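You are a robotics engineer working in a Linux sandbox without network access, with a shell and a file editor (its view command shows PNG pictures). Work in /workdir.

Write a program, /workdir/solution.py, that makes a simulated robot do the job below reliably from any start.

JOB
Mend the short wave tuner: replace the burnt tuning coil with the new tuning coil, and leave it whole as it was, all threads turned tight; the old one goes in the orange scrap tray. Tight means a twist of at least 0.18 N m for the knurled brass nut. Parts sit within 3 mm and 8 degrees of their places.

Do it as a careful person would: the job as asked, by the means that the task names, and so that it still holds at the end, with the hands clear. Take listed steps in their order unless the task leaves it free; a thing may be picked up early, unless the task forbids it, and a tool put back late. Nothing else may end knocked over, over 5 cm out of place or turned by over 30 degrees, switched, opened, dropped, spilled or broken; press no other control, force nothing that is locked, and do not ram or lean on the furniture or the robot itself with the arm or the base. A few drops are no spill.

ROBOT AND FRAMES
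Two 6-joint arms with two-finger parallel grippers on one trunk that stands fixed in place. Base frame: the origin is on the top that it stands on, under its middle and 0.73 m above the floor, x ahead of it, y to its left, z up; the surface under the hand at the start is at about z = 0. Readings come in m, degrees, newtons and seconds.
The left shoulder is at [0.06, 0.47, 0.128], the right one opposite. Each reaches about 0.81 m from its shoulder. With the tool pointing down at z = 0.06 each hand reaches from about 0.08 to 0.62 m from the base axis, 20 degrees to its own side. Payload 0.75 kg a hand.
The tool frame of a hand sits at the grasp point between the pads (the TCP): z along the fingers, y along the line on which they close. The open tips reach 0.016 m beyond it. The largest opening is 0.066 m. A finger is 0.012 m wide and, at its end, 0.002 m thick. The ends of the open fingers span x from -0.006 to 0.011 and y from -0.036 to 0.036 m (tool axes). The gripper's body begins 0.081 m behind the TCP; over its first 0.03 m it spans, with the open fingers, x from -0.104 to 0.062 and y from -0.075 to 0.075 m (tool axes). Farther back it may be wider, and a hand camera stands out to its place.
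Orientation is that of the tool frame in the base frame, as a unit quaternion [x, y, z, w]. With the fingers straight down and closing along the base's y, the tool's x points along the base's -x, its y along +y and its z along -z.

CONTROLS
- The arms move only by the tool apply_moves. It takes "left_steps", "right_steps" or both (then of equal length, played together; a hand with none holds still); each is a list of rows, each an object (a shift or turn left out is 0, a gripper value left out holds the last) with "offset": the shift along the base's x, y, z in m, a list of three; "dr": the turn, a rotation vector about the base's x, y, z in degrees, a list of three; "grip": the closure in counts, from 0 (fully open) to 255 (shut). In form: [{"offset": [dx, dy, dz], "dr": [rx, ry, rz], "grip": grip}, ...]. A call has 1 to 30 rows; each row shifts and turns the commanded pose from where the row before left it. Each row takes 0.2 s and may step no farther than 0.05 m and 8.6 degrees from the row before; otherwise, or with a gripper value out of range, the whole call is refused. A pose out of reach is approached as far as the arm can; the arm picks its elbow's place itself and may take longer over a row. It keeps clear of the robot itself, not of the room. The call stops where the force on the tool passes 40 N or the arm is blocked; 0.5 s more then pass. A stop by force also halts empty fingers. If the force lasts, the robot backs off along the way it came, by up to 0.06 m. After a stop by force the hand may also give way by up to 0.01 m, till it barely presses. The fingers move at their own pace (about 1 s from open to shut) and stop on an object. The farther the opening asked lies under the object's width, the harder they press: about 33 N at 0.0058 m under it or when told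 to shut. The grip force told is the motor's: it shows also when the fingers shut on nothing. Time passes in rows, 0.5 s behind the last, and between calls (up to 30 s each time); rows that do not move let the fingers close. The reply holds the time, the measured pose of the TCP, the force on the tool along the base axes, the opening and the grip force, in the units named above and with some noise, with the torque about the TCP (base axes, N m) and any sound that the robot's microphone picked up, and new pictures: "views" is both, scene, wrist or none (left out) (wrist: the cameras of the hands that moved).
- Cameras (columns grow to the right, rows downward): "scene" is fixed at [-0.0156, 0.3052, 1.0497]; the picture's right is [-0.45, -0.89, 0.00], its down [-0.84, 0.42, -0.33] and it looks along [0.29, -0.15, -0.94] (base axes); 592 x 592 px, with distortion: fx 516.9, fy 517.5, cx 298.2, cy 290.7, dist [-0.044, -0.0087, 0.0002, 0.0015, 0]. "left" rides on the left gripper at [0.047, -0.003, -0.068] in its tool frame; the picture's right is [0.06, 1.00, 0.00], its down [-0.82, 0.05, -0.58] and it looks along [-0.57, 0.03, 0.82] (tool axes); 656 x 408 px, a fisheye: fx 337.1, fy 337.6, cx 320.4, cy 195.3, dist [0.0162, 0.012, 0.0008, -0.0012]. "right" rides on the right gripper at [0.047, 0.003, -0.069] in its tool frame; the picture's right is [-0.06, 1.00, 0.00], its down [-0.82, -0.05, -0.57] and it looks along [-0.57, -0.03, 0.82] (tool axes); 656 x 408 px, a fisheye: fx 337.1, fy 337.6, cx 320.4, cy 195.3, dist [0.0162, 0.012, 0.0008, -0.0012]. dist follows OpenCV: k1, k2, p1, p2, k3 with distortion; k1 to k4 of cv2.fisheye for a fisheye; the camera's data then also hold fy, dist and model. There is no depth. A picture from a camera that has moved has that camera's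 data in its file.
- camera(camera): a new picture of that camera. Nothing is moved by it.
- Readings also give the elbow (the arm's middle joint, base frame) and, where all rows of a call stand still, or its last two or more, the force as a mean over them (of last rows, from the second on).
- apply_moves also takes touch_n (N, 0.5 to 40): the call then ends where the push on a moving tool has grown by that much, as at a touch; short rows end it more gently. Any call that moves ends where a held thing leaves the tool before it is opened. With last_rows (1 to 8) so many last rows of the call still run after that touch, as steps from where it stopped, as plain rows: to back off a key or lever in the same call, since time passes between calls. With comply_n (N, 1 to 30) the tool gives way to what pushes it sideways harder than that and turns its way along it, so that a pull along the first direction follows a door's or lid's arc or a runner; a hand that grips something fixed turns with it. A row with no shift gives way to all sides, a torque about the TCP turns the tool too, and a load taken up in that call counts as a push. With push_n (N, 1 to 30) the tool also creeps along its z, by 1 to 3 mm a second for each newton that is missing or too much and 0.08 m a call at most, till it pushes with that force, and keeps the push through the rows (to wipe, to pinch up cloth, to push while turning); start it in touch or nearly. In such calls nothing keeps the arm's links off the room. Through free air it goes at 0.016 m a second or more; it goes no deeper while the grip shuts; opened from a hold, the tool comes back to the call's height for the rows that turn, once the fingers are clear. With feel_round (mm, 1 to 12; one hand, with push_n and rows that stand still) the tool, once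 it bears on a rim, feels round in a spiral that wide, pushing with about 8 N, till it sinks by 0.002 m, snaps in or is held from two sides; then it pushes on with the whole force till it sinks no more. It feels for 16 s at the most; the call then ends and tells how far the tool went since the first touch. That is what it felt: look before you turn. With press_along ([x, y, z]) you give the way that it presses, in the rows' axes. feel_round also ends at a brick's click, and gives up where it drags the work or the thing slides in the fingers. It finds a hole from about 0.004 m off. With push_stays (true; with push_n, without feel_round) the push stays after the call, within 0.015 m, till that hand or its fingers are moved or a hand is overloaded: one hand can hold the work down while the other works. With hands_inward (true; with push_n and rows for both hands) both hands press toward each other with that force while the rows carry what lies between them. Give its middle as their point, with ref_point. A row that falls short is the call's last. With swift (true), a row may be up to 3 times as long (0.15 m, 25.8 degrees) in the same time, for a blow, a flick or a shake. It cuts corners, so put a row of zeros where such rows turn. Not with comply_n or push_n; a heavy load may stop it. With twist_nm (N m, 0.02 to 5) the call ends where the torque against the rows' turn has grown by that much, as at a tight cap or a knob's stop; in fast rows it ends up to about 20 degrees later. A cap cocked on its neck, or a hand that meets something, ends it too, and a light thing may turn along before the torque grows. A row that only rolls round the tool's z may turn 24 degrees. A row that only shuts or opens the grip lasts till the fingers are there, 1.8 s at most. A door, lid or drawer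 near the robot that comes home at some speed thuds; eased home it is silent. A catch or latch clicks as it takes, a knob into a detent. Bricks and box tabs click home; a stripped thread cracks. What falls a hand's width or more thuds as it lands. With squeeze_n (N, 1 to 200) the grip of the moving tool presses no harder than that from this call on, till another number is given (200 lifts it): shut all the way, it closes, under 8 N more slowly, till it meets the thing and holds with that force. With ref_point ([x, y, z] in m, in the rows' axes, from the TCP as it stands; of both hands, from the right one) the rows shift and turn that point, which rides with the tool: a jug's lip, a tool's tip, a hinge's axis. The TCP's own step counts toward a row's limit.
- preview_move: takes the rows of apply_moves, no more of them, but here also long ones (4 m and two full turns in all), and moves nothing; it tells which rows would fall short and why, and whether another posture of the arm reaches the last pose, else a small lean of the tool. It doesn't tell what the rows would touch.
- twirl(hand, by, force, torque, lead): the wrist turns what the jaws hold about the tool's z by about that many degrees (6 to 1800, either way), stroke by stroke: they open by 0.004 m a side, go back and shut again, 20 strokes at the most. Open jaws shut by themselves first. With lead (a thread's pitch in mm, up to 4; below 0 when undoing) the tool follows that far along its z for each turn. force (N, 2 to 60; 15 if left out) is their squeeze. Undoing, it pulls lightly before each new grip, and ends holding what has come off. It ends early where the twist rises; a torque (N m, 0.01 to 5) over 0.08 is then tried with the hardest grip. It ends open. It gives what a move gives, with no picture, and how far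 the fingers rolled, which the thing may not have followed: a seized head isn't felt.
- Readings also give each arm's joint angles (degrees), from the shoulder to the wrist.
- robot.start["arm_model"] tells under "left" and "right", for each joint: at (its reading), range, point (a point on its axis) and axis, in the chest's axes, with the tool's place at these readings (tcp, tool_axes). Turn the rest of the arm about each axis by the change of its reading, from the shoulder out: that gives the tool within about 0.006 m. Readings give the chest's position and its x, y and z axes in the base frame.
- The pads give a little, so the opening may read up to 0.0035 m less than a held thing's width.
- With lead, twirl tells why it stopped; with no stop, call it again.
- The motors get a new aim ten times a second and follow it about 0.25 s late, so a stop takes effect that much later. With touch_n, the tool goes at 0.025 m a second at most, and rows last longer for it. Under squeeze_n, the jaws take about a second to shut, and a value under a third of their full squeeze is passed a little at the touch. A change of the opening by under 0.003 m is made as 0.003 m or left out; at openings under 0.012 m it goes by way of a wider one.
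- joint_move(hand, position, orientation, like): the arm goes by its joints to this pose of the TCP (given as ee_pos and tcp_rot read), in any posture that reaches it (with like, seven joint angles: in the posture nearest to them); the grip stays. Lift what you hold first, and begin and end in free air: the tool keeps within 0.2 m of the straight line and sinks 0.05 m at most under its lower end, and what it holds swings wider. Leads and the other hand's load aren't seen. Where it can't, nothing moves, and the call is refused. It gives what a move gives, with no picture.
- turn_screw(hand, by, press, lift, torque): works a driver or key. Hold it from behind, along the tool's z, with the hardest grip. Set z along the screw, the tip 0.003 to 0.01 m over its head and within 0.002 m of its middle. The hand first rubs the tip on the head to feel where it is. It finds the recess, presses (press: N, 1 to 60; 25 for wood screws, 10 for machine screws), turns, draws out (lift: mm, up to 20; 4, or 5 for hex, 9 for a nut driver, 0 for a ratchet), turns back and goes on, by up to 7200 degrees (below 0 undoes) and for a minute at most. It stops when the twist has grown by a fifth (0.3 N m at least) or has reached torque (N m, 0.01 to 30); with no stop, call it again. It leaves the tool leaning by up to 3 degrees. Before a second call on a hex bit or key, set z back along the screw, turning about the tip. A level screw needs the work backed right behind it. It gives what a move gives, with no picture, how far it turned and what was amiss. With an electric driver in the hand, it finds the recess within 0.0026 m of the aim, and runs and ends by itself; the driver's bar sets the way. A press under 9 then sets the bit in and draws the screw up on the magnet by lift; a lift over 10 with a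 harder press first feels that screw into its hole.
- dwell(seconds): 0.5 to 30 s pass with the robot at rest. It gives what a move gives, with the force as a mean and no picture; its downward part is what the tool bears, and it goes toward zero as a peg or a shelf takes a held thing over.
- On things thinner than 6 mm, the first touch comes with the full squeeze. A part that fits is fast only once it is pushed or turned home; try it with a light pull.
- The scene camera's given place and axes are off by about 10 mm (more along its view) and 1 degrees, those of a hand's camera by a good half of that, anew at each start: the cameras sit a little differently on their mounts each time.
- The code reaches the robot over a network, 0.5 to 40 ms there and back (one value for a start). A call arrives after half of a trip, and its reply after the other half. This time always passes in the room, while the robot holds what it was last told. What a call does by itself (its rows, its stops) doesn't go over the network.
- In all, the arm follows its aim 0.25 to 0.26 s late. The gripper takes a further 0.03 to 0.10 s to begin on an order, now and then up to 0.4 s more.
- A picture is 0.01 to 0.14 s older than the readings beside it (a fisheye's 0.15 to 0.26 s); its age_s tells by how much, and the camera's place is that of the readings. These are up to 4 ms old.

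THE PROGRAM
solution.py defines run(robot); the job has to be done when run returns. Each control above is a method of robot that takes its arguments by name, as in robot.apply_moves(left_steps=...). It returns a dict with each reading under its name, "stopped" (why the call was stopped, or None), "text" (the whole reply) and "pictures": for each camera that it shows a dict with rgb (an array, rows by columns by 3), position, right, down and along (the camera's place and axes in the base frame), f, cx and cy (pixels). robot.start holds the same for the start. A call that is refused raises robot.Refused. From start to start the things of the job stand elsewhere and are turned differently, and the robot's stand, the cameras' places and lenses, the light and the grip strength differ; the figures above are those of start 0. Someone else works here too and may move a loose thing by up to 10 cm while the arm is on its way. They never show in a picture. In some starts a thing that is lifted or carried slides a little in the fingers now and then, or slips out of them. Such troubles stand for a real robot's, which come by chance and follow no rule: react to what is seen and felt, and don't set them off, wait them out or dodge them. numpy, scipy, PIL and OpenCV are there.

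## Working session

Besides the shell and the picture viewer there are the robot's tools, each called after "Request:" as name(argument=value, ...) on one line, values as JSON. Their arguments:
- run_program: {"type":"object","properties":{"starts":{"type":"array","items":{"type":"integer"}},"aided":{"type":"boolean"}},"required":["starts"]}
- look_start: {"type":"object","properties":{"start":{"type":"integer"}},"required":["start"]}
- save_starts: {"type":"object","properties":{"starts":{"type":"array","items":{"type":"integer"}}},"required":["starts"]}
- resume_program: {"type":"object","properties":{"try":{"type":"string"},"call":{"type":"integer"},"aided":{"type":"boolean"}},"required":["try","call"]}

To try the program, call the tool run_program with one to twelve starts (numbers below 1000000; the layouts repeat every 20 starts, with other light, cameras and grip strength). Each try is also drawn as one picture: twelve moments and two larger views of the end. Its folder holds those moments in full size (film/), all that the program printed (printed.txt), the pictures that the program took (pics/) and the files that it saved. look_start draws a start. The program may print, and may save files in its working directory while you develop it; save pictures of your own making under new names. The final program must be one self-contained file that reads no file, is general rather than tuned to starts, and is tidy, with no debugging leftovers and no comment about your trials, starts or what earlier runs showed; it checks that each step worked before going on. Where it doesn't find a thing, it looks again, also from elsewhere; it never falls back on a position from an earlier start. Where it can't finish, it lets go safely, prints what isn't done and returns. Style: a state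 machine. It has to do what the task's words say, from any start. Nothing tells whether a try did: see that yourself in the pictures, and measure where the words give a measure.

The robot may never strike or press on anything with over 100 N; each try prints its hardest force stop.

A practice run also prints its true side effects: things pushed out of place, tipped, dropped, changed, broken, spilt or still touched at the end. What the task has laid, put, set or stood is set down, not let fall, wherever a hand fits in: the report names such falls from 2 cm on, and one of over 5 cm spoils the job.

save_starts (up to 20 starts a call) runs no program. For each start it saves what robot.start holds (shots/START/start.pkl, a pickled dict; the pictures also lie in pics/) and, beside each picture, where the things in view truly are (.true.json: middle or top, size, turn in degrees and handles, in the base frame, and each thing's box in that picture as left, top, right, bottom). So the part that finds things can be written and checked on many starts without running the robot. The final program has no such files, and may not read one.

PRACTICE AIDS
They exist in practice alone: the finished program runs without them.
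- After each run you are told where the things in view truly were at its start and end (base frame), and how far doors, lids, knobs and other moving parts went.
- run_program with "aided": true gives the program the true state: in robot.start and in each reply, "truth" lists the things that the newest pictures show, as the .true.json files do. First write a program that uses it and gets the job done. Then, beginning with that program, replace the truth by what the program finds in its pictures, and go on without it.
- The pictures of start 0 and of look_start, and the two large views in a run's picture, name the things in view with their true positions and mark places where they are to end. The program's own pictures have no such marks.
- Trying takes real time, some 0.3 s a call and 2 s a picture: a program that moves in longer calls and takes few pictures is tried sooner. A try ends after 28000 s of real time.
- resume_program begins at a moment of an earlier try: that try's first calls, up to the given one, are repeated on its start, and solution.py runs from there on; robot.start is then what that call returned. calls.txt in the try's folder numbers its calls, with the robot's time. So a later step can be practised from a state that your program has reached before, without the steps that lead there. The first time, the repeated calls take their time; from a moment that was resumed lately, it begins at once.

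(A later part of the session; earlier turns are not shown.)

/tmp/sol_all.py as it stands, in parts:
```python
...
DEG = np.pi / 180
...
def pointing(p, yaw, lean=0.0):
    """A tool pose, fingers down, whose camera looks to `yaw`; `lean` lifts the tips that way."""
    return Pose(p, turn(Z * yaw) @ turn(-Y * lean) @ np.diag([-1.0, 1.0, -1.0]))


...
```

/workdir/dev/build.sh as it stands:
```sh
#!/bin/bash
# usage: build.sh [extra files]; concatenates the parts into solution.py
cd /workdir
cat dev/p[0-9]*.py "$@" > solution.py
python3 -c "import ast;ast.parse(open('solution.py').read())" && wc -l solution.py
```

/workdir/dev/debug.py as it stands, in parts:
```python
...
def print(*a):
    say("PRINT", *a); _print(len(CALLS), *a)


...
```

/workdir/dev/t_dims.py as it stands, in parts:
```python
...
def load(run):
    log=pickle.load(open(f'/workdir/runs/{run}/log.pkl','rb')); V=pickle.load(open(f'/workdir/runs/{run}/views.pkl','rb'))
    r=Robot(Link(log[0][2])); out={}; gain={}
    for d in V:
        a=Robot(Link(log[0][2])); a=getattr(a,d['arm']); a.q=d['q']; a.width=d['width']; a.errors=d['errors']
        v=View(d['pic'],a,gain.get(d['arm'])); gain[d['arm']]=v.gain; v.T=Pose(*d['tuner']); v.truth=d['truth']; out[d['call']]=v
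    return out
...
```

```bash
cd /workdir; cat > dev/L <<'EOF'
#!/bin/bash
awk -v a=$2 -v b=$3 '$1>=a && $1<=b' /workdir/runs/$1/log.txt | grep -v "^ *[0-9]* view" | cut -c1-${4:-130}
EOF
chmod +x dev/L; C(){ dev/L $1 $2 $3 | awk '/rest/{printf " %s",$3; next} {printf "\n%s",$0}' | sed 's/load//; s/  */ /g'; echo; }; C 019_start10 705 741;  C 019_start16 780 811; C 019_start0 745 766; C 019_start2 795 813
```

```text
 705 gripped r w 23.7 up 2.0 tw -0.04 [ 0.2 0. 142. ]
 706 exert [-0. -0. -1.] r w 23.4 up 5.2 tw -0.04 [ 0.1 0.1 142. ]
 707 roll 11.0 r w 23.7 up 1.5 tw 0.10 [ 0.1 0. 141.9]
 708 roll 11.0 r w 23.7 up 5.0 tw 0.11 [ 0.2 0.1 141.9]
 709 roll 10.8 r w 23.7 up 7.2 tw 0.10 [ 0.2 0.1 141.9]
 710 roll 11.0 r w 23.4 up 7.7 tw 0.08 [ 0. 0. 141.7]
 711 roll 11.0 r w 23.4 up 6.9 tw 0.04 [ 0.1 0. 141.7]
 712 roll 11.0 r w 23.4 up 6.6 tw 0.09 [ 0.1 -0. 141.6]
 713 roll 11.0 r w 23.4 up 9.6 tw 0.10 [ 0.1 -0.1 141.6]
 714 roll 11.0 r w 23.4 up 7.2 tw 0.07 [ 0. -0. 141.5]
 715 roll 11.0 r w 23.4 up 9.4 tw 0.08 [ -0. 0. 141.5]
 716 roll 11.0 r w 23.4 up 7.1 tw 0.09 [ -0. -0. 141.7]
 717 roll 11.0 r w 23.4 up 8.5 tw 0.10 [ -0.1 -0. 141.8]
 718 roll 11.0 r w 23.4 up 5.0 tw 0.09 [ -0.1 -0.1 141.6]
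 719 roll 11.0 r w 23.4 up 4.4 tw 0.07 [ -0.2 0. 141.7]
 720 roll 11.0 r w 23.4 up 3.4 tw 0.08 [ -0.1 0.1 141.5]
 721 roll 11.0 r w 23.4 up 4.4 tw 0.07 [ -0.1 0. 141.5]
 722 roll 11.0 r w 23.4 up 2.7 tw 0.07 [ -0.1 0.1 141.5]
 723 roll 11.0 r w 23.4 up 3.9 tw 0.07 [ -0.1 0.1 141.5]
 724 roll 11.0 r w 23.4 up 3.0 tw 0.08 [ -0.1 0.2 141.4]
 725 roll 11.0 r w 23.4 up 2.8 tw 0.06 [ -0.1 0.1 141.4]
 726 roll 11.0 r w 23.4 up 2.9 tw 0.06 [ -0.1 0.1 141.4]
 727 roll 11.0 r w 23.4 up 2.5 tw 0.06 [ -0.2 0.1 141.3]
 728 roll 11.0 r w 23.4 up 2.6 tw 0.09 [ -0.1 0.2 141.3]
 729 roll 11.0 r w 23.4 up 3.0 tw 0.06 [ 0. 0.3 140.9]
 730 roll 11.0 r w 23.4 up 2.3 tw 0.05 [ -0. 0.3 140.9]
 731 roll 11.0 r w 23.4 up 2.7 tw 0.18 [ 0. 0.4 140.8]
 732 roll 8.1 r w 23.4 up 4.3 tw 0.28 [ 0.1 0.4 140.9] 0.24 0.18 0.19
 736 roll 6.4 r w 23.4 up 3.5 tw 0.40 [ 0. 0.5 140.9] 0.33 0.23 0.22
 739 PRINT The nut took 0.21 N m after 6.0 turns.
 740 exert [0. 0. 0.] r w 23.4 up 0.7 tw 0.06 [ 0.1 0.7 140.9]

 780 !! ['head pan, tilt: [5.8, 49.5]']
 781 !! ['head pan, tilt: [5.8, 49.5]']
 782 !! ['head pan, tilt: [5.8, 49.5]']
 783 !! ['head pan, tilt: [5.8, 49.5]']
 784 !! ['head pan, tilt: [5.8, 49.5]']
 784 settle True 5 [ 0. 0. -0.7 0.9 0.8 0.1]
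 785 !! ['head pan, tilt: [5.8, 49.5]']
 785 gripped l w 24.1 up -0.4 tw -0.02 [ -1.1 -1.7 141.5]
 786 !! ['head pan, tilt: [5.8, 49.5]']
 786 exert [-0. -0. -1.] l w 24.1 up 1.0 tw -0.01 [ -1.1 -1.7 141.6]
 787 !! ['head pan, tilt: [5.8, 49.5]']
 787 roll 11.0 l w 24.0 up 1.9 tw 0.06 [ -1.5 -1.8 141.6]
 788 !! ['head pan, tilt: [5.8, 49.5]']
 788 roll 11.0 l w 23.8 up 4.7 tw 0.08 [ -1.8 -1.9 141.6]
 789 !! ['head pan, tilt: [5.8, 49.5]']
 789 roll 11.0 l w 23.8 up 4.1 tw 0.07 [ -2.2 -1.8 141.5]
 790 !! ['head pan, tilt: [5.8, 49.5]']
 790 roll 11.0 l w 23.6 up 3.4 tw 0.05 [ -2.9 -1.8 141.5]
 791 !! ['head pan, tilt: [5.8, 49.5]']
 791 roll 11.0 l w 23.6 up 5.6 tw 0.10 [ -3.3 -1.4 141.5]
 792 !! ['head pan, tilt: [5.8, 49.5]']
 792 roll 11.0 l w 23.6 up 6.2 tw 0.09 [ -3.5 -0.6 141.3]
 793 !! ['head pan, tilt: [5.8, 49.5]']
 793 roll 11.0 l w 23.6 up 3.9 tw 0.08 [ -3.5 -0.3 141.3]
 794 !! ['head pan, tilt: [5.8, 49.5]']
 794 roll 11.0 l w 23.6 up 2.9 tw 0.10 [ -3.8 0.1 141.3]
 795 !! ['head pan, tilt: [5.8, 49.5]']
 795 roll 10.9 l w 23.6 up 6.5 tw 0.09 [ -3.7 0.6 141.3]
 796 !! ['head pan, tilt: [5.8, 49.5]']
 796 roll 11.0 l w 23.6 up 6.7 tw 0.11 [ -3.3 1.2 141.2]
 797 !! ['head pan, tilt: [5.8, 49.5]']
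 797 roll 10.6 l w 23.6 up 5.5 tw 0.18 [ -2.8 1.4 141.3]
 798 !! ['head pan, tilt: [5.8, 49.5]']
 798 roll 7.9 l w 23.6 up 5.4 tw 0.29 [ -2.3 1.2 141.3]
 799 !! ['head pan, tilt: [5.8, 49.5]'] 0.22
 800 !! ['head pan, tilt: [5.8, 49.5]'] 0.21
 801 !! ['head pan, tilt: [5.8, 49.5]'] 0.20
 802 !! ['head pan, tilt: [5.8, 49.5]']
 802 roll 5.8 l w 23.6 up 2.0 tw 0.40 [ -2. 1. 141.2]
 803 !! ['head pan, tilt: [5.8, 49.5]'] 0.32
 804 !! ['head pan, tilt: [5.8, 49.5]'] 0.24
 805 !! ['head pan, tilt: [5.8, 49.5]'] 0.21
 806 !! ['head pan, tilt: [5.8, 49.5]']
 806 roll 3.1 l w 23.6 up -0.3 tw 0.42 [ -1.9 1. 141.2]
 807 !! ['head pan, tilt: [5.8, 49.5]'] 0.32
 808 !! ['head pan, tilt: [5.8, 49.5]'] 0.27
 809 !! ['head pan, tilt: [5.8, 49.5]'] 0.22
 809 PRINT The nut took 0.24 N m after 6.1 turns.
 810 !! ['head pan, tilt: [5.8, 49.5]']
 810 exert [0. 0. 0.] l w 23.6 up 1.3 tw 0.15 [ -1.9 1. 141.1]
 811 !! ['head pan, tilt: [5.8, 49.5]']

 745 roll 7.8 l w 25.6 up 4.6 tw 0.32 [ 0.6 -1.1 140.6] 0.23 0.24 0.17
 749 exert [0. 0. 0.] l w 25.6 up 4.0 tw 0.12 [ 0.5 -1.1 140.6]
 751 roll -150.4 l w 40.3 up -0.5 tw -0.05 tool [ 1.1 -0.7 147.1]
 753 tuner True 1 107/0.82 rod moved in view [ 0.2 -0. -0. ] err [-4.6 -1.2 0. ] tilt 0/0
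 753 see nut 63/0.88 [339.8 57.4 141.4] rod err [-5.2 -1.7 0.9] tilt 1/0
 754 settle True 1 [-0. 0.5 0.7 -0.4 -0.4 0.1]
 755 gripped l w 24.1 up 0.6 tw 0.10 [ -0.3 -0.8 141.4]
 756 exert [-0. -0. -1.] l w 24.1 up 3.5 tw 0.08 [ -0.3 -0.8 141.4]
 757 roll 11.0 l w 24.5 up 7.2 tw 0.44 [ -0.4 -1.8 141.1] 0.36 0.32 0.27
 761 roll 1.2 l w 24.8 up 4.8 tw 0.46 [ -0.5 -1.8 141.2] 0.42 0.31 0.29
 764 PRINT The nut took 0.30 N m after 6.2 turns.
 765 exert [0. 0. 0.] l w 24.8 up 1.9 tw 0.01 [ -0.6 -1.8 141.2]

 795 roll 6.0 r w 25.4 up 0.8 tw 0.33 [ -0.6 0.1 141.4] 0.25 0.22 0.21
 799 roll 4.9 r w 25.2 up 0.4 tw 0.21 [ -0.5 -0.7 141.4]
 800 roll 6.7 r w 24.7 up 0.8 tw 0.17 [ -0.6 -1.6 141.3]
 801 exert [0. 0. 0.] r w 24.7 up -0.3 tw -0.04 [ -0.6 -1.6 141.3]
 803 roll -297.0 r w 39.6 up -0.9 tw -0.01 tool [ -0.8 -1.4 147.8]
 805 tuner True 1 92/0.71 rod moved in view [-0. 0.1 0. ] err [-0.4 -3. 0. ] tilt 0/0
 805 see nut 68/0.94 [344.2 -44.2 141.1] rod err [-0.6 -3.1 0.6] tilt 1/0
 806 settle True 1 [-0.3 0.6 0.2 0.4 0.2 -0.2]
 807 gripped r w 24.4 up 0.8 tw 0.11 [ 0.1 0.1 141.1]
 808 exert [-0. -0. -1.] r w 24.4 up 1.0 tw 0.06 [ 0.1 0.1 141.1]
 809 roll 11.0 r w 24.6 up 0.4 tw 0.54 [ 0.6 0.1 141.1] 0.43 0.34 0.31
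 812 PRINT The nut took 0.33 N m after 6.1 turns.
 813 exert [0. 0. 0.] r w 24.6 up -0.0 tw 0.04 [ 0.6 0. 141.1]
```

```bash
cd /workdir; dev/L 019_start2 205 262; dev/L 019_start16 268 300; grep -h "settle False" runs/019_*/log.txt | cut -c1-100; grep -hc "settle True" runs/019_*/log.txt
```

```text
 205 gripped l w 31.5 up 2.6 tw 0.06 load [  0.6   0.5 117.3]
 206   exert [-0.3  0.5  4. ] l w 31.5 up -12.0 tw -0.00 load [  0.6   0.3 117.3]
 207   exert [-0.4  0.8  6. ] l w 31.5 up -15.8 tw -0.01 load [  0.5   0.2 117.3]
 208   exert [-0.6  1.   8. ] l w 31.5 up -13.2 tw -0.11 load [  0.6   0.3 117.4]
 209   exert [-0.7  1.3 10. ] l w 31.5 up -13.5 tw 0.01 load [  0.7   0.4 117.4]
 210   exert [-0.9  1.6 12. ] l w 31.6 up -15.7 tw -0.18 load [  0.9   0.4 117.6]
 211 !! ['heard: pop']
 211   exert [-1.   1.8 14. ] l w 31.7 up -5.8 tw -0.10 load [  1.4  -1.  126.3]
 212   exert [0. 0. 0.] l w 31.6 up 0.8 tw 0.04 load [  1.6  -0.6 126.9]
 215 STATE scrap_burnt_coil
 220   tuner True 1 138/0.94 rod moved in view [0.3 0.2 0.1] err [-1.5 -3.1  0. ] tilt 0/0
 220   see burnt coil 73/0.76 [343.  -44.5 118.7] rod err [-1.8 -3.  -0.3] tilt 1/0
 223   see can 63/0.47 [ 458.4 -140.9   82.2]  err [-2.3 -1.9  0.2] tilt 0/0
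 223   see scrap tray 85/1.00 [ 341.6 -284.7    0. ]  err [-3.4 -3.7  0. ] tilt 0/0
 223 plan burnt coil ('right', -55, array([ 74.9,  42.4,  65.4, -51.5,  91.1, -62.9]))
 227   tuner True 1 92/0.72 rod moved in view [-0.  -0.   1.2] err [-1.4 -3.   0. ] tilt 0/0
 227   see burnt coil 83/0.86 [342.8 -43.5 118.9] rod err [-1.  -3.3 -0.1] tilt 3/0
 229   settle True 1 [-0.1  0.6 -0.4  0.1 -0.3 -0.4]
 230 gripped r w 30.6 up -0.8 tw 0.05 load [ -1.   -0.3 118.8]
 236   feel 6.0 False 6 r w 30.4 up -8.1 tw 0.18 load [ -0.8  -0.3 122.1]
 236 PRINT Trouble in putting the burnt coil in the scrap tray: the burnt coil does not come free
 236 STATE recover
 244   feel -6.0 False 8 r w 30.3 up 5.2 tw 0.05 load [ -1.2   0.5 118.4]
 244 lowered -3.7 r w 30.3 up 5.2 tw 0.05 load [ -1.2   0.5 118.4]
 245   exert [0. 0. 0.] r w 30.3 up -1.3 tw -0.04 load [ -1.2   0.4 118.7]
 247 STATE scrap_burnt_coil
 252   tuner True 1 156/0.97 rod moved in view [ 0.2 -0.2 -0.3] err [-1.4 -2.8  0. ] tilt 0/0
 252   see burnt coil 84/0.88 [343.4 -44.5 117.1] rod err [-1.1 -2.9 -1.9] tilt 1/0
 255   see can 65/0.49 [ 457.  -142.2   82.2]  err [-3.7 -3.3  0.2] tilt 0/0
 255   see scrap tray 84/1.00 [ 341.3 -284.8    0. ]  err [-3.7 -3.8  0. ] tilt 0/0
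 255 plan burnt coil ('right', -55, array([ 74.9,  42.2,  65.5, -51.5,  90.9, -62.9]))
 259   tuner True 1 89/0.71 rod moved in view [-0.3  0.1  0.2] err [-1.5 -2.9  0. ] tilt 0/0
 259   see burnt coil 81/0.84 [342.6 -43.6 118.9] rod err [-1.2 -3.3 -0.1] tilt 3/0
 268 !! ['head pan, tilt: [5.8, 49.5]']
 269 !! ['head pan, tilt: [5.8, 49.5]']
 270 !! ['head pan, tilt: [5.8, 49.5]']
 270   feel -9.1 False 2 l w 31.5 up 6.9 tw -0.01 load [ 29.  201.2  25.7]
 270 lowered -0.3 l w 31.5 up 6.9 tw -0.01 load [ 29.  201.2  25.7]
 271 !! ['head pan, tilt: [5.8, 49.5]']
 271   exert [0. 0. 0.] l w 31.5 up -1.4 tw 0.00 load [ 27.7 201.9  25.6]
 272 !! ['head pan, tilt: [5.8, 49.5]']
 273 !! ['head pan, tilt: [5.8, 49.5]']
 273 STATE lay_on_new_coil
 274 !! ['head pan, tilt: [5.8, 49.5]']
 275 !! ['head pan, tilt: [5.8, 49.5]']
 276 !! ['head pan, tilt: [5.8, 49.5]']
 277   see nut 48/0.80 [244.6  57.4  23.6]  err [ 2.7 -3.3  0.1] tilt 3/0
 277   see can 77/0.58 [469.9 114.8  82.2]  err [ 5.1 -3.2  0.2] tilt 0/0
 277   see new coil 114/0.84 [377.6 259.3  26. ]  err [ 4.6 -1.7  0.2] tilt 90/90
 277 plan new coil ('left', -55, array([  26.2,   32.5,   88.6,   15.6,   93. , -159.4]))
 278 !! ['head pan, tilt: [5.8, 49.5]']
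 279 !! ['head pan, tilt: [5.8, 49.5]']
 280 !! ['head pan, tilt: [5.8, 49.5]']
 281   see new coil 68/0.44 [379.2 259.3  27.1]  err [ 6.2 -1.7  0.7] tilt 89/90
 282 !! ['head pan, tilt: [5.8, 49.5]']
 283 !! ['head pan, tilt: [5.8, 49.5]']
 284 !! ['head pan, tilt: [5.8, 49.5]']
 284   settle True 2 [ 0.1  0.7  0.5  0.4  0.6 -0.5]
 285 !! ['head pan, tilt: [5.8, 49.5]']
 285 gripped l w 31.5 up 2.1 tw -0.04 load [ 29.  202.5  26.6]
 286 !! ['head pan, tilt: [5.8, 49.5]']
 287 !! ['head pan, tilt: [5.8, 49.5]']
 288 !! ['head pan, tilt: [5.8, 49.5]']
 289 !! ['head pan, tilt: [5.8, 49.5]']
 289   feel 6.0 True 4 l w 31.5 up -0.2 tw 0.02 load [ 30.9 201.6  34.9]
 290 !! ['head pan, tilt: [5.8, 49.5]', 'stopped in row 6 (left hand): the held thing left the tool; the commanded pose is now the
 290 PRINT Trouble in putting the new coil on the rod: the left hand did not get where it had to go
 290 STATE recover
 291 !! ['head pan, tilt: [5.8, 49.5]']
 292 !! ['head pan, tilt: [5.8, 49.5]']
 293 !! ['head pan, tilt: [5.8, 49.5]']
 294 !! ['head pan, tilt: [5.8, 49.5]']
 295   see coil stand 30/1.00 [346.1 339.1  -0. ]  
 295   see nut 46/0.81 [245.3  57.9  23.7]  err [ 3.4 -2.7  0.2] tilt 3/0
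 295   see can 74/0.56 [470.7 114.   82.2]  err [ 6.  -4.1  0.2] tilt 0/0
 295   see new coil 109/0.79 [396.2 250.8  26.4]  err [ 5.2 -1.9  0.2] tilt 90/90
 295 STATE lay_on_new_coil
 296 !! ['head pan, tilt: [5.8, 49.5]']
 297 !! ['head pan, tilt: [5.8, 49.5]']
 298   see can 81/0.61 [470.6 113.8  82.2]  err [ 5.8 -4.4  0.2] tilt 0/0
 298   see new coil 108/0.79 [395.7 250.7  26.5]  err [ 4.7 -1.9  0.2] tilt 90/90
 298 plan new coil ('left', -55, array([  26. ,   35.1,   83.4,   16.1,   94.4, -158.3]))
 299 !! ['head pan, tilt: [5.8, 49.5]']
 300 !! ['head pan, tilt: [5.8, 49.5]']
 418   settle False 6 [ 0.7  0.  -0.1 -0.1  0.   0.2]
 438   settle False 6 [-0.9 -0.   2.1 -0.3  0.1 -0.4]
 471   settle False 7 [ 0.1 -0.5 -2.  -0.5 -0.2  0. ]
 386   settle False 6 [-0.3 -0.6  2.  -0.2  0.7  0. ]
 402   settle False 6 [-0.7  0.4 -0.6  0.1 -0.1  0.1]
 468   settle False 6 [-0.6  1.4  0.7  1.   0.7 -0.1]
 493   settle False 6 [ 2.2 -2.4  0.4 -0.  -0.2 -0.1]
 710   settle False 7 [-0.1 -1.   1.4  0.6  0.7  0.1]
 405   settle False 6 [ 0.4 -0.2  0.1 -0.1  0.  -0.2]
 470   settle False 6 [ 0.   0.7  0.1  0.3 -0.   0. ]
 484   settle False 6 [-0.9 -0.8 -0.4 -0.1  0.4  0.1]
 667   settle False 7 [-0.2 -0.9  0.5 -0.5  0.3 -0.2]
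29
29
33
31
```

```bash
cd /workdir; cat dev/x_common.py | head -60; sed -n 736,748p runs/019_start10/calls.txt | cut -c1-200; python3 - <<'EOF'
import pickle
d=pickle.load(open('/workdir/runs/019_start16/views.pkl','rb'))
print(d['start']['text'][:1500]); print(d['start'].keys()); print(d['calls'][289][2]['text'][-500:]); print(d['calls'][289][2]['stopped'])
EOF
```

```text
import pickle
np.set_printoptions(precision=1, suppress=True, linewidth=200)


class Logged:
    def __init__(self, link):
        self.link, self.start, self.log = link, link.start, [("start", {}, link.start)]
        self.Refused = link.Refused

    def __getattr__(self, name):
        def call(**k):
            r = getattr(self.link, name)(**k)
            self.log.append((name, k, r))
            extra = [l for l in r["text"].split("\n") if not l.startswith(("time_s", "left_", "right_", "chest", "left joints", "right joints")) and name != "camera"]
            if extra: print(len(self.log) - 1, "!!", extra)
            return r
        return call


def md(d):
    return np.r_[d[:3] * 1e3, d[3:] / DEG]


def truth(reply, name):
    for x in reply.get("truth") or []:
        if x["name"] == name and "centre" in x:
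            return x


class X0:
    def __init__(s, link):
        s.link = Logged(link)
        s.r = Robot(s.link)
        s.S = Survey(s.r)
        t = truth(link.start, "tuner case")
        s.S.tuner = Pose([0.345, t["centre"][1] - 0.04, 0]); s.S.loosen(0.005, 1 * DEG)
        s.views = []; s.extra = []; s.column = 0.027
        for a in s.r.arms:
            v = View(link.start["pictures"][a.name], a)
            s.S.see_fingers(v)

    def solids(s):
        T = s.S.tuner
        return [Box(Pose(), np.array([-1, -1, -1]), np.array([1, 1, 0.01])), Box(T, CASE_LOW, CASE_HIGH),
                Box(T, np.array([-0.025, 0.08, 0.056]), np.array([0.035, 0.12, 0.094])), Cylinder(T, s.column, 0.05, 0.142),
                Box(T, np.array([-0.05, -0.305, 0]), np.array([0.05, -0.175, 0.04])),
                Box(Pose(), np.array([0.535, -1, 0]), np.array([1, 1, 0.15]))] + s.extra

    def look(s, a, closed=None, quiet=False):
        pic = s.r.picture(a); v = View(pic, a)
        if closed is not None:
            T = s.S.tuner
            ok = s.S.see_tuner(v, lambda e: tuner_outline(e, closed)); f = s.S.last
            if not quiet or not ok: print(len(s.link.log) - 1, "look", a.name, ok, f.found, round(f.share, 2), (f.pose @ (Z * .14) - T @ (Z * .14)) * 1e3)
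        s.views.append(dict(call=len(s.link.log) - 1, arm=a.name, pic=pic, q=a.q, width=a.width, errors=a.errors, tuner=(s.S.tuner.p, s.S.tuner.R), truth=s.link.log[-1][2].get("truth")))
        return v

    def joint(s, a, pose, pace=0.04, held=None):
736 872.6 s apply_moves
737 873.6 s dwell
738 874.6 s dwell
739 875.7 s dwell
740 876.6 s apply_moves
741 877.6 s apply_moves
742 878.9 s apply_moves
743 884.1 s apply_moves
744 885.2 s apply_moves
745 886.4 s dwell
746 886.4 s camera
747 889.8 s apply_moves
time_s: 0.0
left_ee_pos: [0.2927, 0.1998, 0.2689]
left_tcp_rot: [0.002, 1.0, 0.008, -0.007]
left_wrist_force: [0.6, 0.5, 0.1]
left_ft_torque: [0.01, 0.01, -0.01]
left_gripper_width: 0.066
left_grasp_force: 0.0
left_joint angles: [49.2, 0.8, 0.0, 81.2, 0.0, 99.2, 49.0]
left_elbow: [0.1019, 0.4219, 0.4268]
right_ee_pos: [0.2839, -0.0479, 0.2673]
right_tcp_rot: [-0.004, 1.0, -0.011, -0.006]
right_wrist_force: [-0.3, 0.6, 0.6]
right_ft_torque: [-0.01, -0.02, 0.03]
right_gripper_width: 0.066
right_grasp_force: 0.1
right_joint angles: [62.0, 30.6, 0.0, 37.6, 0.1, 113.1, 61.6]
right_elbow: [0.156, -0.29, 0.3561]
chest position: [0.0, 0.0, 0.1281]
chest axes: [[1.0, -0.0002, 0.0], [0.0002, 1.0, 0.0], [0.0, 0.0, 1.0]]
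head pan, tilt: [5.8, 49.5]
dict_keys(['stopped', 'text', 'time_s', 'left_ee_pos', 'left_tcp_rot', 'left_wrist_force', 'left_ft_torque', 'left_gripper_width', 'left_grasp_force', 'left_joint angles', 'left_elbow', 'right_ee_pos', 'right_tcp_rot', 'right_wrist_force', 'right_ft_torque', 'right_gripper_width', 'right_grasp_force', 'right_joint angles', 'right_elbow', 'chest position', 'chest axes', 'head pan, tilt', 'truth', 'pictures', 'arm_model'])
ce: [1.0, 0.2, -1.1]
right_ft_torque: [0.0, 0.03, 0.0]
right_gripper_width: 0.066
right_grasp_force: 0.1
right_joint angles: [17.6, -25.3, 0.0, 120.3, 0.6, 84.7, -0.5]
right_elbow: [-0.0111, -0.4932, 0.4249]
left joints allow a turn about the tool's z of: [10.0, -330.0]
chest position: [0.0, 0.0, 0.1281]
chest axes: [[1.0, 0.0, 0.0], [0.0, 1.0, 0.0], [0.0, 0.0, 1.0]]
head pan, tilt: [5.8, 49.5]
stopped in row 6 (left hand): the held thing left the tool; the commanded pose is now the measured one
stopped in row 6 (left hand): the held thing left the tool; the commanded pose is now the measured one
```

View /workdir/runs/019_start16/film.png

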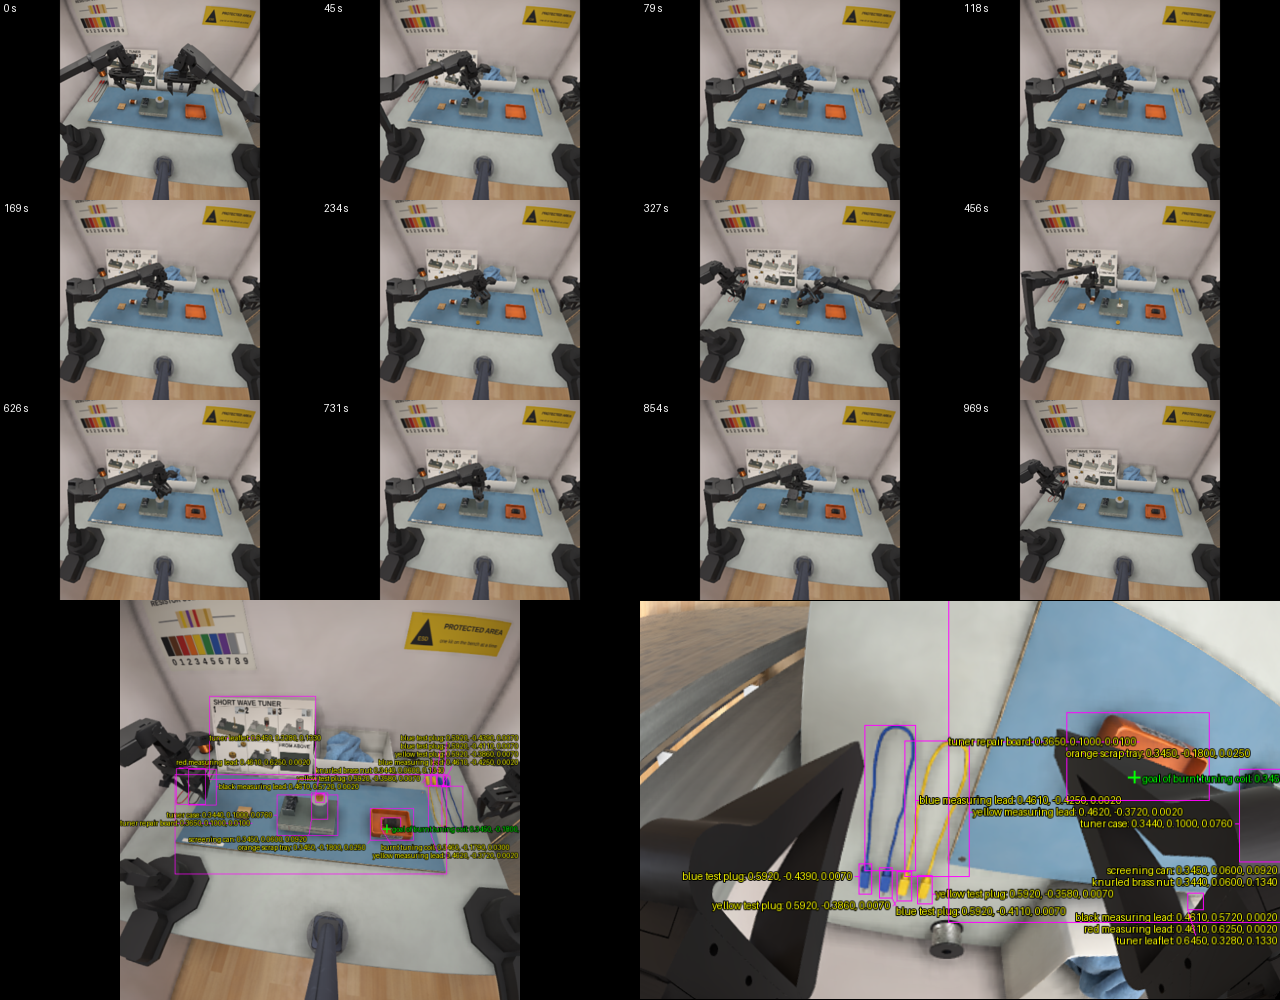

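```bash
cd /workdir; ls runs/019_start16/film | head -20; cat > dev/x7.py <<'EOF'


np.set_printoptions(precision=1, suppress=True, linewidth=200)
def run(link):
    import pickle
    st = link.start
    print([k for k in st if k in ("arm_model", "pictures")], list(st.get("pictures", {})))
    side = "right"
    def go(rows, **k):
        r = link.apply_moves(**{side + "_steps": rows}, **k); return r
    def tw(r):
        R = Rotation.from_quat(r[side + "_tcp_rot"]).as_matrix()
        return -np.array(r[side + "_ft_torque"]) @ R[:, 2], R[:, 2]
    r = link.dwell(seconds=0.5); axis = tw(r)[1]; q0 = r[side + "_joint angles"][6]
    out = []
    for k in range(14):
        r = go([{"dr": (-axis * 1.5).tolist()}]); out.append(f"{r[side + '_joint angles'][6] - q0:.1f}:{tw(r)[0]:.2f}")
    print(" ".join(out))
    r = go([{"grip": 60}]); r = go([{"offset": [0, 0, 0.02]}] * 4)
    p = np.array(r[side + "_ee_pos"])
    want = pointing([0.44, 0.1, 0.27], 0.55, 55 * DEG)
    r = link.joint_move(hand=side, position=[0.34, -0.1, 0.26], orientation=[0, 1, 0, 0], like=r[side + "_joint angles"])
    print(r["text"][-300:].split("\n")[-2:], r[side + "_ee_pos"], r[side + "_tcp_rot"], r[side + "_joint angles"])
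    for ang in (-140, 280, -140):
        n = int(abs(ang) / 20)
        r = go([{"dr": [0, 0, ang / n]}] * n); print(r[side + "_ee_pos"], r[side + "_joint angles"])
    r = link.joint_move(hand="left", position=[0.45, 0.25, 0.24], orientation=Rotation.from_matrix(pointing([0, 0, 0], -0.15, 85 * DEG).R).as_quat().tolist())
    link.dwell(seconds=1); link.camera(camera="left")
EOF
dev/build.sh dev/x7.py
```

```text
00_0s.png
01_45s.png
02_79s.png
03_118s.png
04_169s.png
05_234s.png
06_327s.png
07_456s.png
08_626s.png
09_731s.png
10_854s.png
11_969s.png
1995 solution.py
```

Request:
resume_program(try="019_start10", call=740, aided=true)

```text
start 10: the program ran to its end; ended at 904 s after 24 calls; force stops 0; side effects: none; picture: runs/020_start10/film.png
truly, at the start (base frame, m): screening can middle [0.345, -0.04, 0.092], turned -90.0 degrees; new tuning coil middle [0.294, 0.243, 0.026], turned 176.0 degrees; knurled brass nut middle [0.345, -0.04, 0.134], turned -90.0 degrees; orange scrap tray top [0.345, -0.28, 0.014], turned -90.0 degrees; tuner case middle [0.345, 0.0, 0.076], turned -90.0 degrees; tuner repair board middle [0.365, 0.0, 0.01], turned -90.0 degrees; orange scrap tray middle [0.345, -0.28, 0.025], turned -90.0 degrees; blue antistatic t-shirt middle [0.635, -0.118, 0.049], its own corners (two of the hem, then the upper outer ends) [[0.543, -0.126, 0.01], [0.645, -0.098, 0.007], [0.554, -0.246, 0.017], [0.567, -0.058, 0.006]], the middle of its top edge [0.743, -0.149, 0.01], 12% lying open; washing basket middle [0.643, -0.14, 0.06], turned -90.0 degrees; tuner leaflet middle [0.645, 0.228, 0.133], turned -90.0 degrees
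truly, at the end (base frame, m): screening can middle [0.345, -0.04, 0.092], turned -44.0 degrees; knurled brass nut middle [0.345, -0.041, 0.134], turned -180.0 degrees; burnt tuning coil middle [0.347, -0.283, 0.03], turned 178.0 degrees; orange scrap tray top [0.345, -0.28, 0.014], turned -90.0 degrees; tuner case middle [0.345, -0.001, 0.076], turned -90.0 degrees; tuner leaflet middle [0.645, 0.228, 0.133], turned -90.0 degrees; tuner repair board middle [0.365, 0.0, 0.01], turned -90.0 degrees; orange scrap tray middle [0.345, -0.28, 0.025], turned -90.0 degrees; black measuring lead middle [0.461, 0.472, 0.002]; black test plug middle [0.592, 0.458, 0.007], turned -90.0 degrees; black test plug middle [0.592, 0.486, 0.007], turned -90.0 degrees; red measuring lead middle [0.461, 0.525, 0.002]; red test plug middle [0.592, 0.511, 0.007], turned -90.0 degrees; blue antistatic t-shirt middle [0.635, -0.118, 0.049], its own corners (two of the hem, then the upper outer ends) [[0.543, -0.126, 0.01], [0.645, -0.098, 0.007], [0.554, -0.246, 0.017], [0.567, -0.058, 0.006]], the middle of its top edge [0.743, -0.149, 0.01], 12% lying open; red test plug middle [0.592, 0.539, 0.007], turned -90.0 degrees; washing basket middle [0.643, -0.14, 0.06], turned -90.0 degrees
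['pictures', 'arm_model'] []
-0.3:-0.27 -1.7:-0.34 -3.5:-0.32 -4.8:-0.28 -6.4:-0.29 -7.8:-0.25 -9.4:-0.21 -11.0:-0.20 -12.8:-0.17 -14.4:-0.12 -15.5:-0.13 -17.5:-0.17 -18.6:-0.14 -20.5:-0.11
['chest position: [0.0001, -0.0002, 0.128]', 'chest axes: [[1.0, 0.0, 0.0], [0.0, 1.0, 0.0], [0.0, 0.0, 1.0]]'] [0.3395, -0.0954, 0.2439] [0.0, 1.0, -0.014, -0.013] [53.2, 25.6, 0.0, 50.8, 0.3, 105.8, 53.2]
[0.3397, -0.0973, 0.2439] [53.1, 25.1, 0.0, 51.6, 0.1, 105.4, 174.7]
[0.3409, -0.0978, 0.2448] [52.9, 25.0, 0.0, 51.5, 0.0, 105.3, -103.8]
[0.3404, -0.0996, 0.2452] [52.9, 25.0, 0.0, 51.5, -0.1, 105.8, 34.5]
```

```bash
cd /workdir; ls runs/020_start10/pics | tail -4; python3 -c "
import cv2,glob
f=sorted(glob.glob('runs/020_start10/pics/*left.png'))[-1]; im=cv2.imread(f)[::-1,::-1]; cv2.imwrite('/tmp/a.png',cv2.resize(im,None,fx=2,fy=2,interpolation=cv2.INTER_CUBIC))"
```

```text
820_left.json
820_left.png
```

View /tmp/a.png

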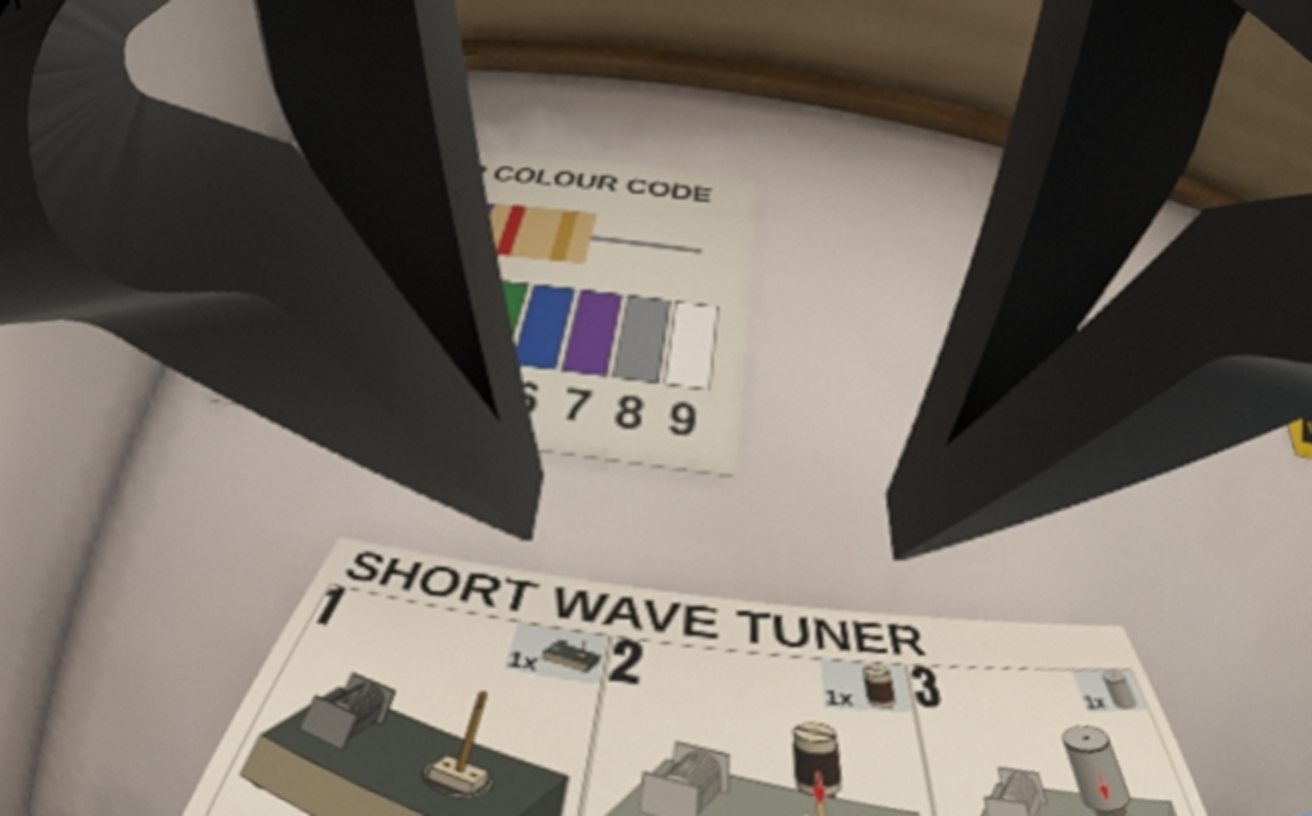

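```bash
cd /workdir; cat > dev/x7.py <<'EOF'


def run(link):
    r = link.joint_move(hand="left", position=[0.47, 0.24, 0.17], orientation=Rotation.from_matrix(pointing([0, 0, 0], -0.05, 72 * DEG).R).as_quat().tolist())
    link.dwell(seconds=1); link.camera(camera="left")
EOF
dev/build.sh dev/x7.py
```

```text
1972 solution.py
```

Request:
resume_program(try="019_start10", call=740, aided=true)

```text
start 10: the program ran to its end; ended at 881 s after 3 calls; force stops 0; side effects: tuner nut is still touched; picture: runs/021_start10/film.png
truly, at the start (base frame, m): screening can middle [0.345, -0.04, 0.092], turned -90.0 degrees; new tuning coil middle [0.294, 0.243, 0.026], turned 176.0 degrees; knurled brass nut middle [0.345, -0.04, 0.134], turned -90.0 degrees; orange scrap tray top [0.345, -0.28, 0.014], turned -90.0 degrees; tuner case middle [0.345, 0.0, 0.076], turned -90.0 degrees; tuner repair board middle [0.365, 0.0, 0.01], turned -90.0 degrees; orange scrap tray middle [0.345, -0.28, 0.025], turned -90.0 degrees; blue antistatic t-shirt middle [0.635, -0.118, 0.049], its own corners (two of the hem, then the upper outer ends) [[0.543, -0.126, 0.01], [0.645, -0.098, 0.007], [0.554, -0.246, 0.017], [0.567, -0.058, 0.006]], the middle of its top edge [0.743, -0.149, 0.01], 12% lying open; washing basket middle [0.643, -0.14, 0.06], turned -90.0 degrees; tuner leaflet middle [0.645, 0.228, 0.133], turned -90.0 degrees
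truly, at the end (base frame, m): screening can middle [0.345, -0.04, 0.092], turned -44.0 degrees; knurled brass nut middle [0.345, -0.041, 0.134], turned 162.0 degrees; burnt tuning coil middle [0.347, -0.283, 0.03], turned 178.0 degrees; orange scrap tray top [0.345, -0.28, 0.014], turned -90.0 degrees; tuner case middle [0.345, -0.001, 0.076], turned -90.0 degrees; tuner repair board middle [0.365, 0.0, 0.01], turned -90.0 degrees; tuner leaflet middle [0.645, 0.228, 0.133], turned -90.0 degrees; black measuring lead middle [0.461, 0.472, 0.002]; black test plug middle [0.592, 0.458, 0.007], turned -90.0 degrees; orange scrap tray middle [0.345, -0.28, 0.025], turned -90.0 degrees; black test plug middle [0.592, 0.486, 0.007], turned -90.0 degrees; red measuring lead middle [0.461, 0.525, 0.002]; red test plug middle [0.592, 0.511, 0.007], turned -90.0 degrees; blue antistatic t-shirt middle [0.635, -0.118, 0.049], its own corners (two of the hem, then the upper outer ends) [[0.543, -0.126, 0.01], [0.645, -0.098, 0.007], [0.554, -0.246, 0.017], [0.567, -0.058, 0.006]], the middle of its top edge [0.743, -0.149, 0.01], 12% lying open; red test plug middle [0.592, 0.539, 0.007], turned -90.0 degrees; washing basket middle [0.643, -0.14, 0.06], turned -90.0 degrees
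```

```bash
cd /workdir; python3 -c "
import cv2,glob
f=sorted(glob.glob('runs/021_start10/pics/*left.png'))[-1]; im=cv2.imread(f)[::-1,::-1]; cv2.imwrite('/tmp/a.png',cv2.resize(im[150:,80:580],None,fx=2.4,fy=2.4,interpolation=cv2.INTER_CUBIC))"
```

```text
(no output)
```

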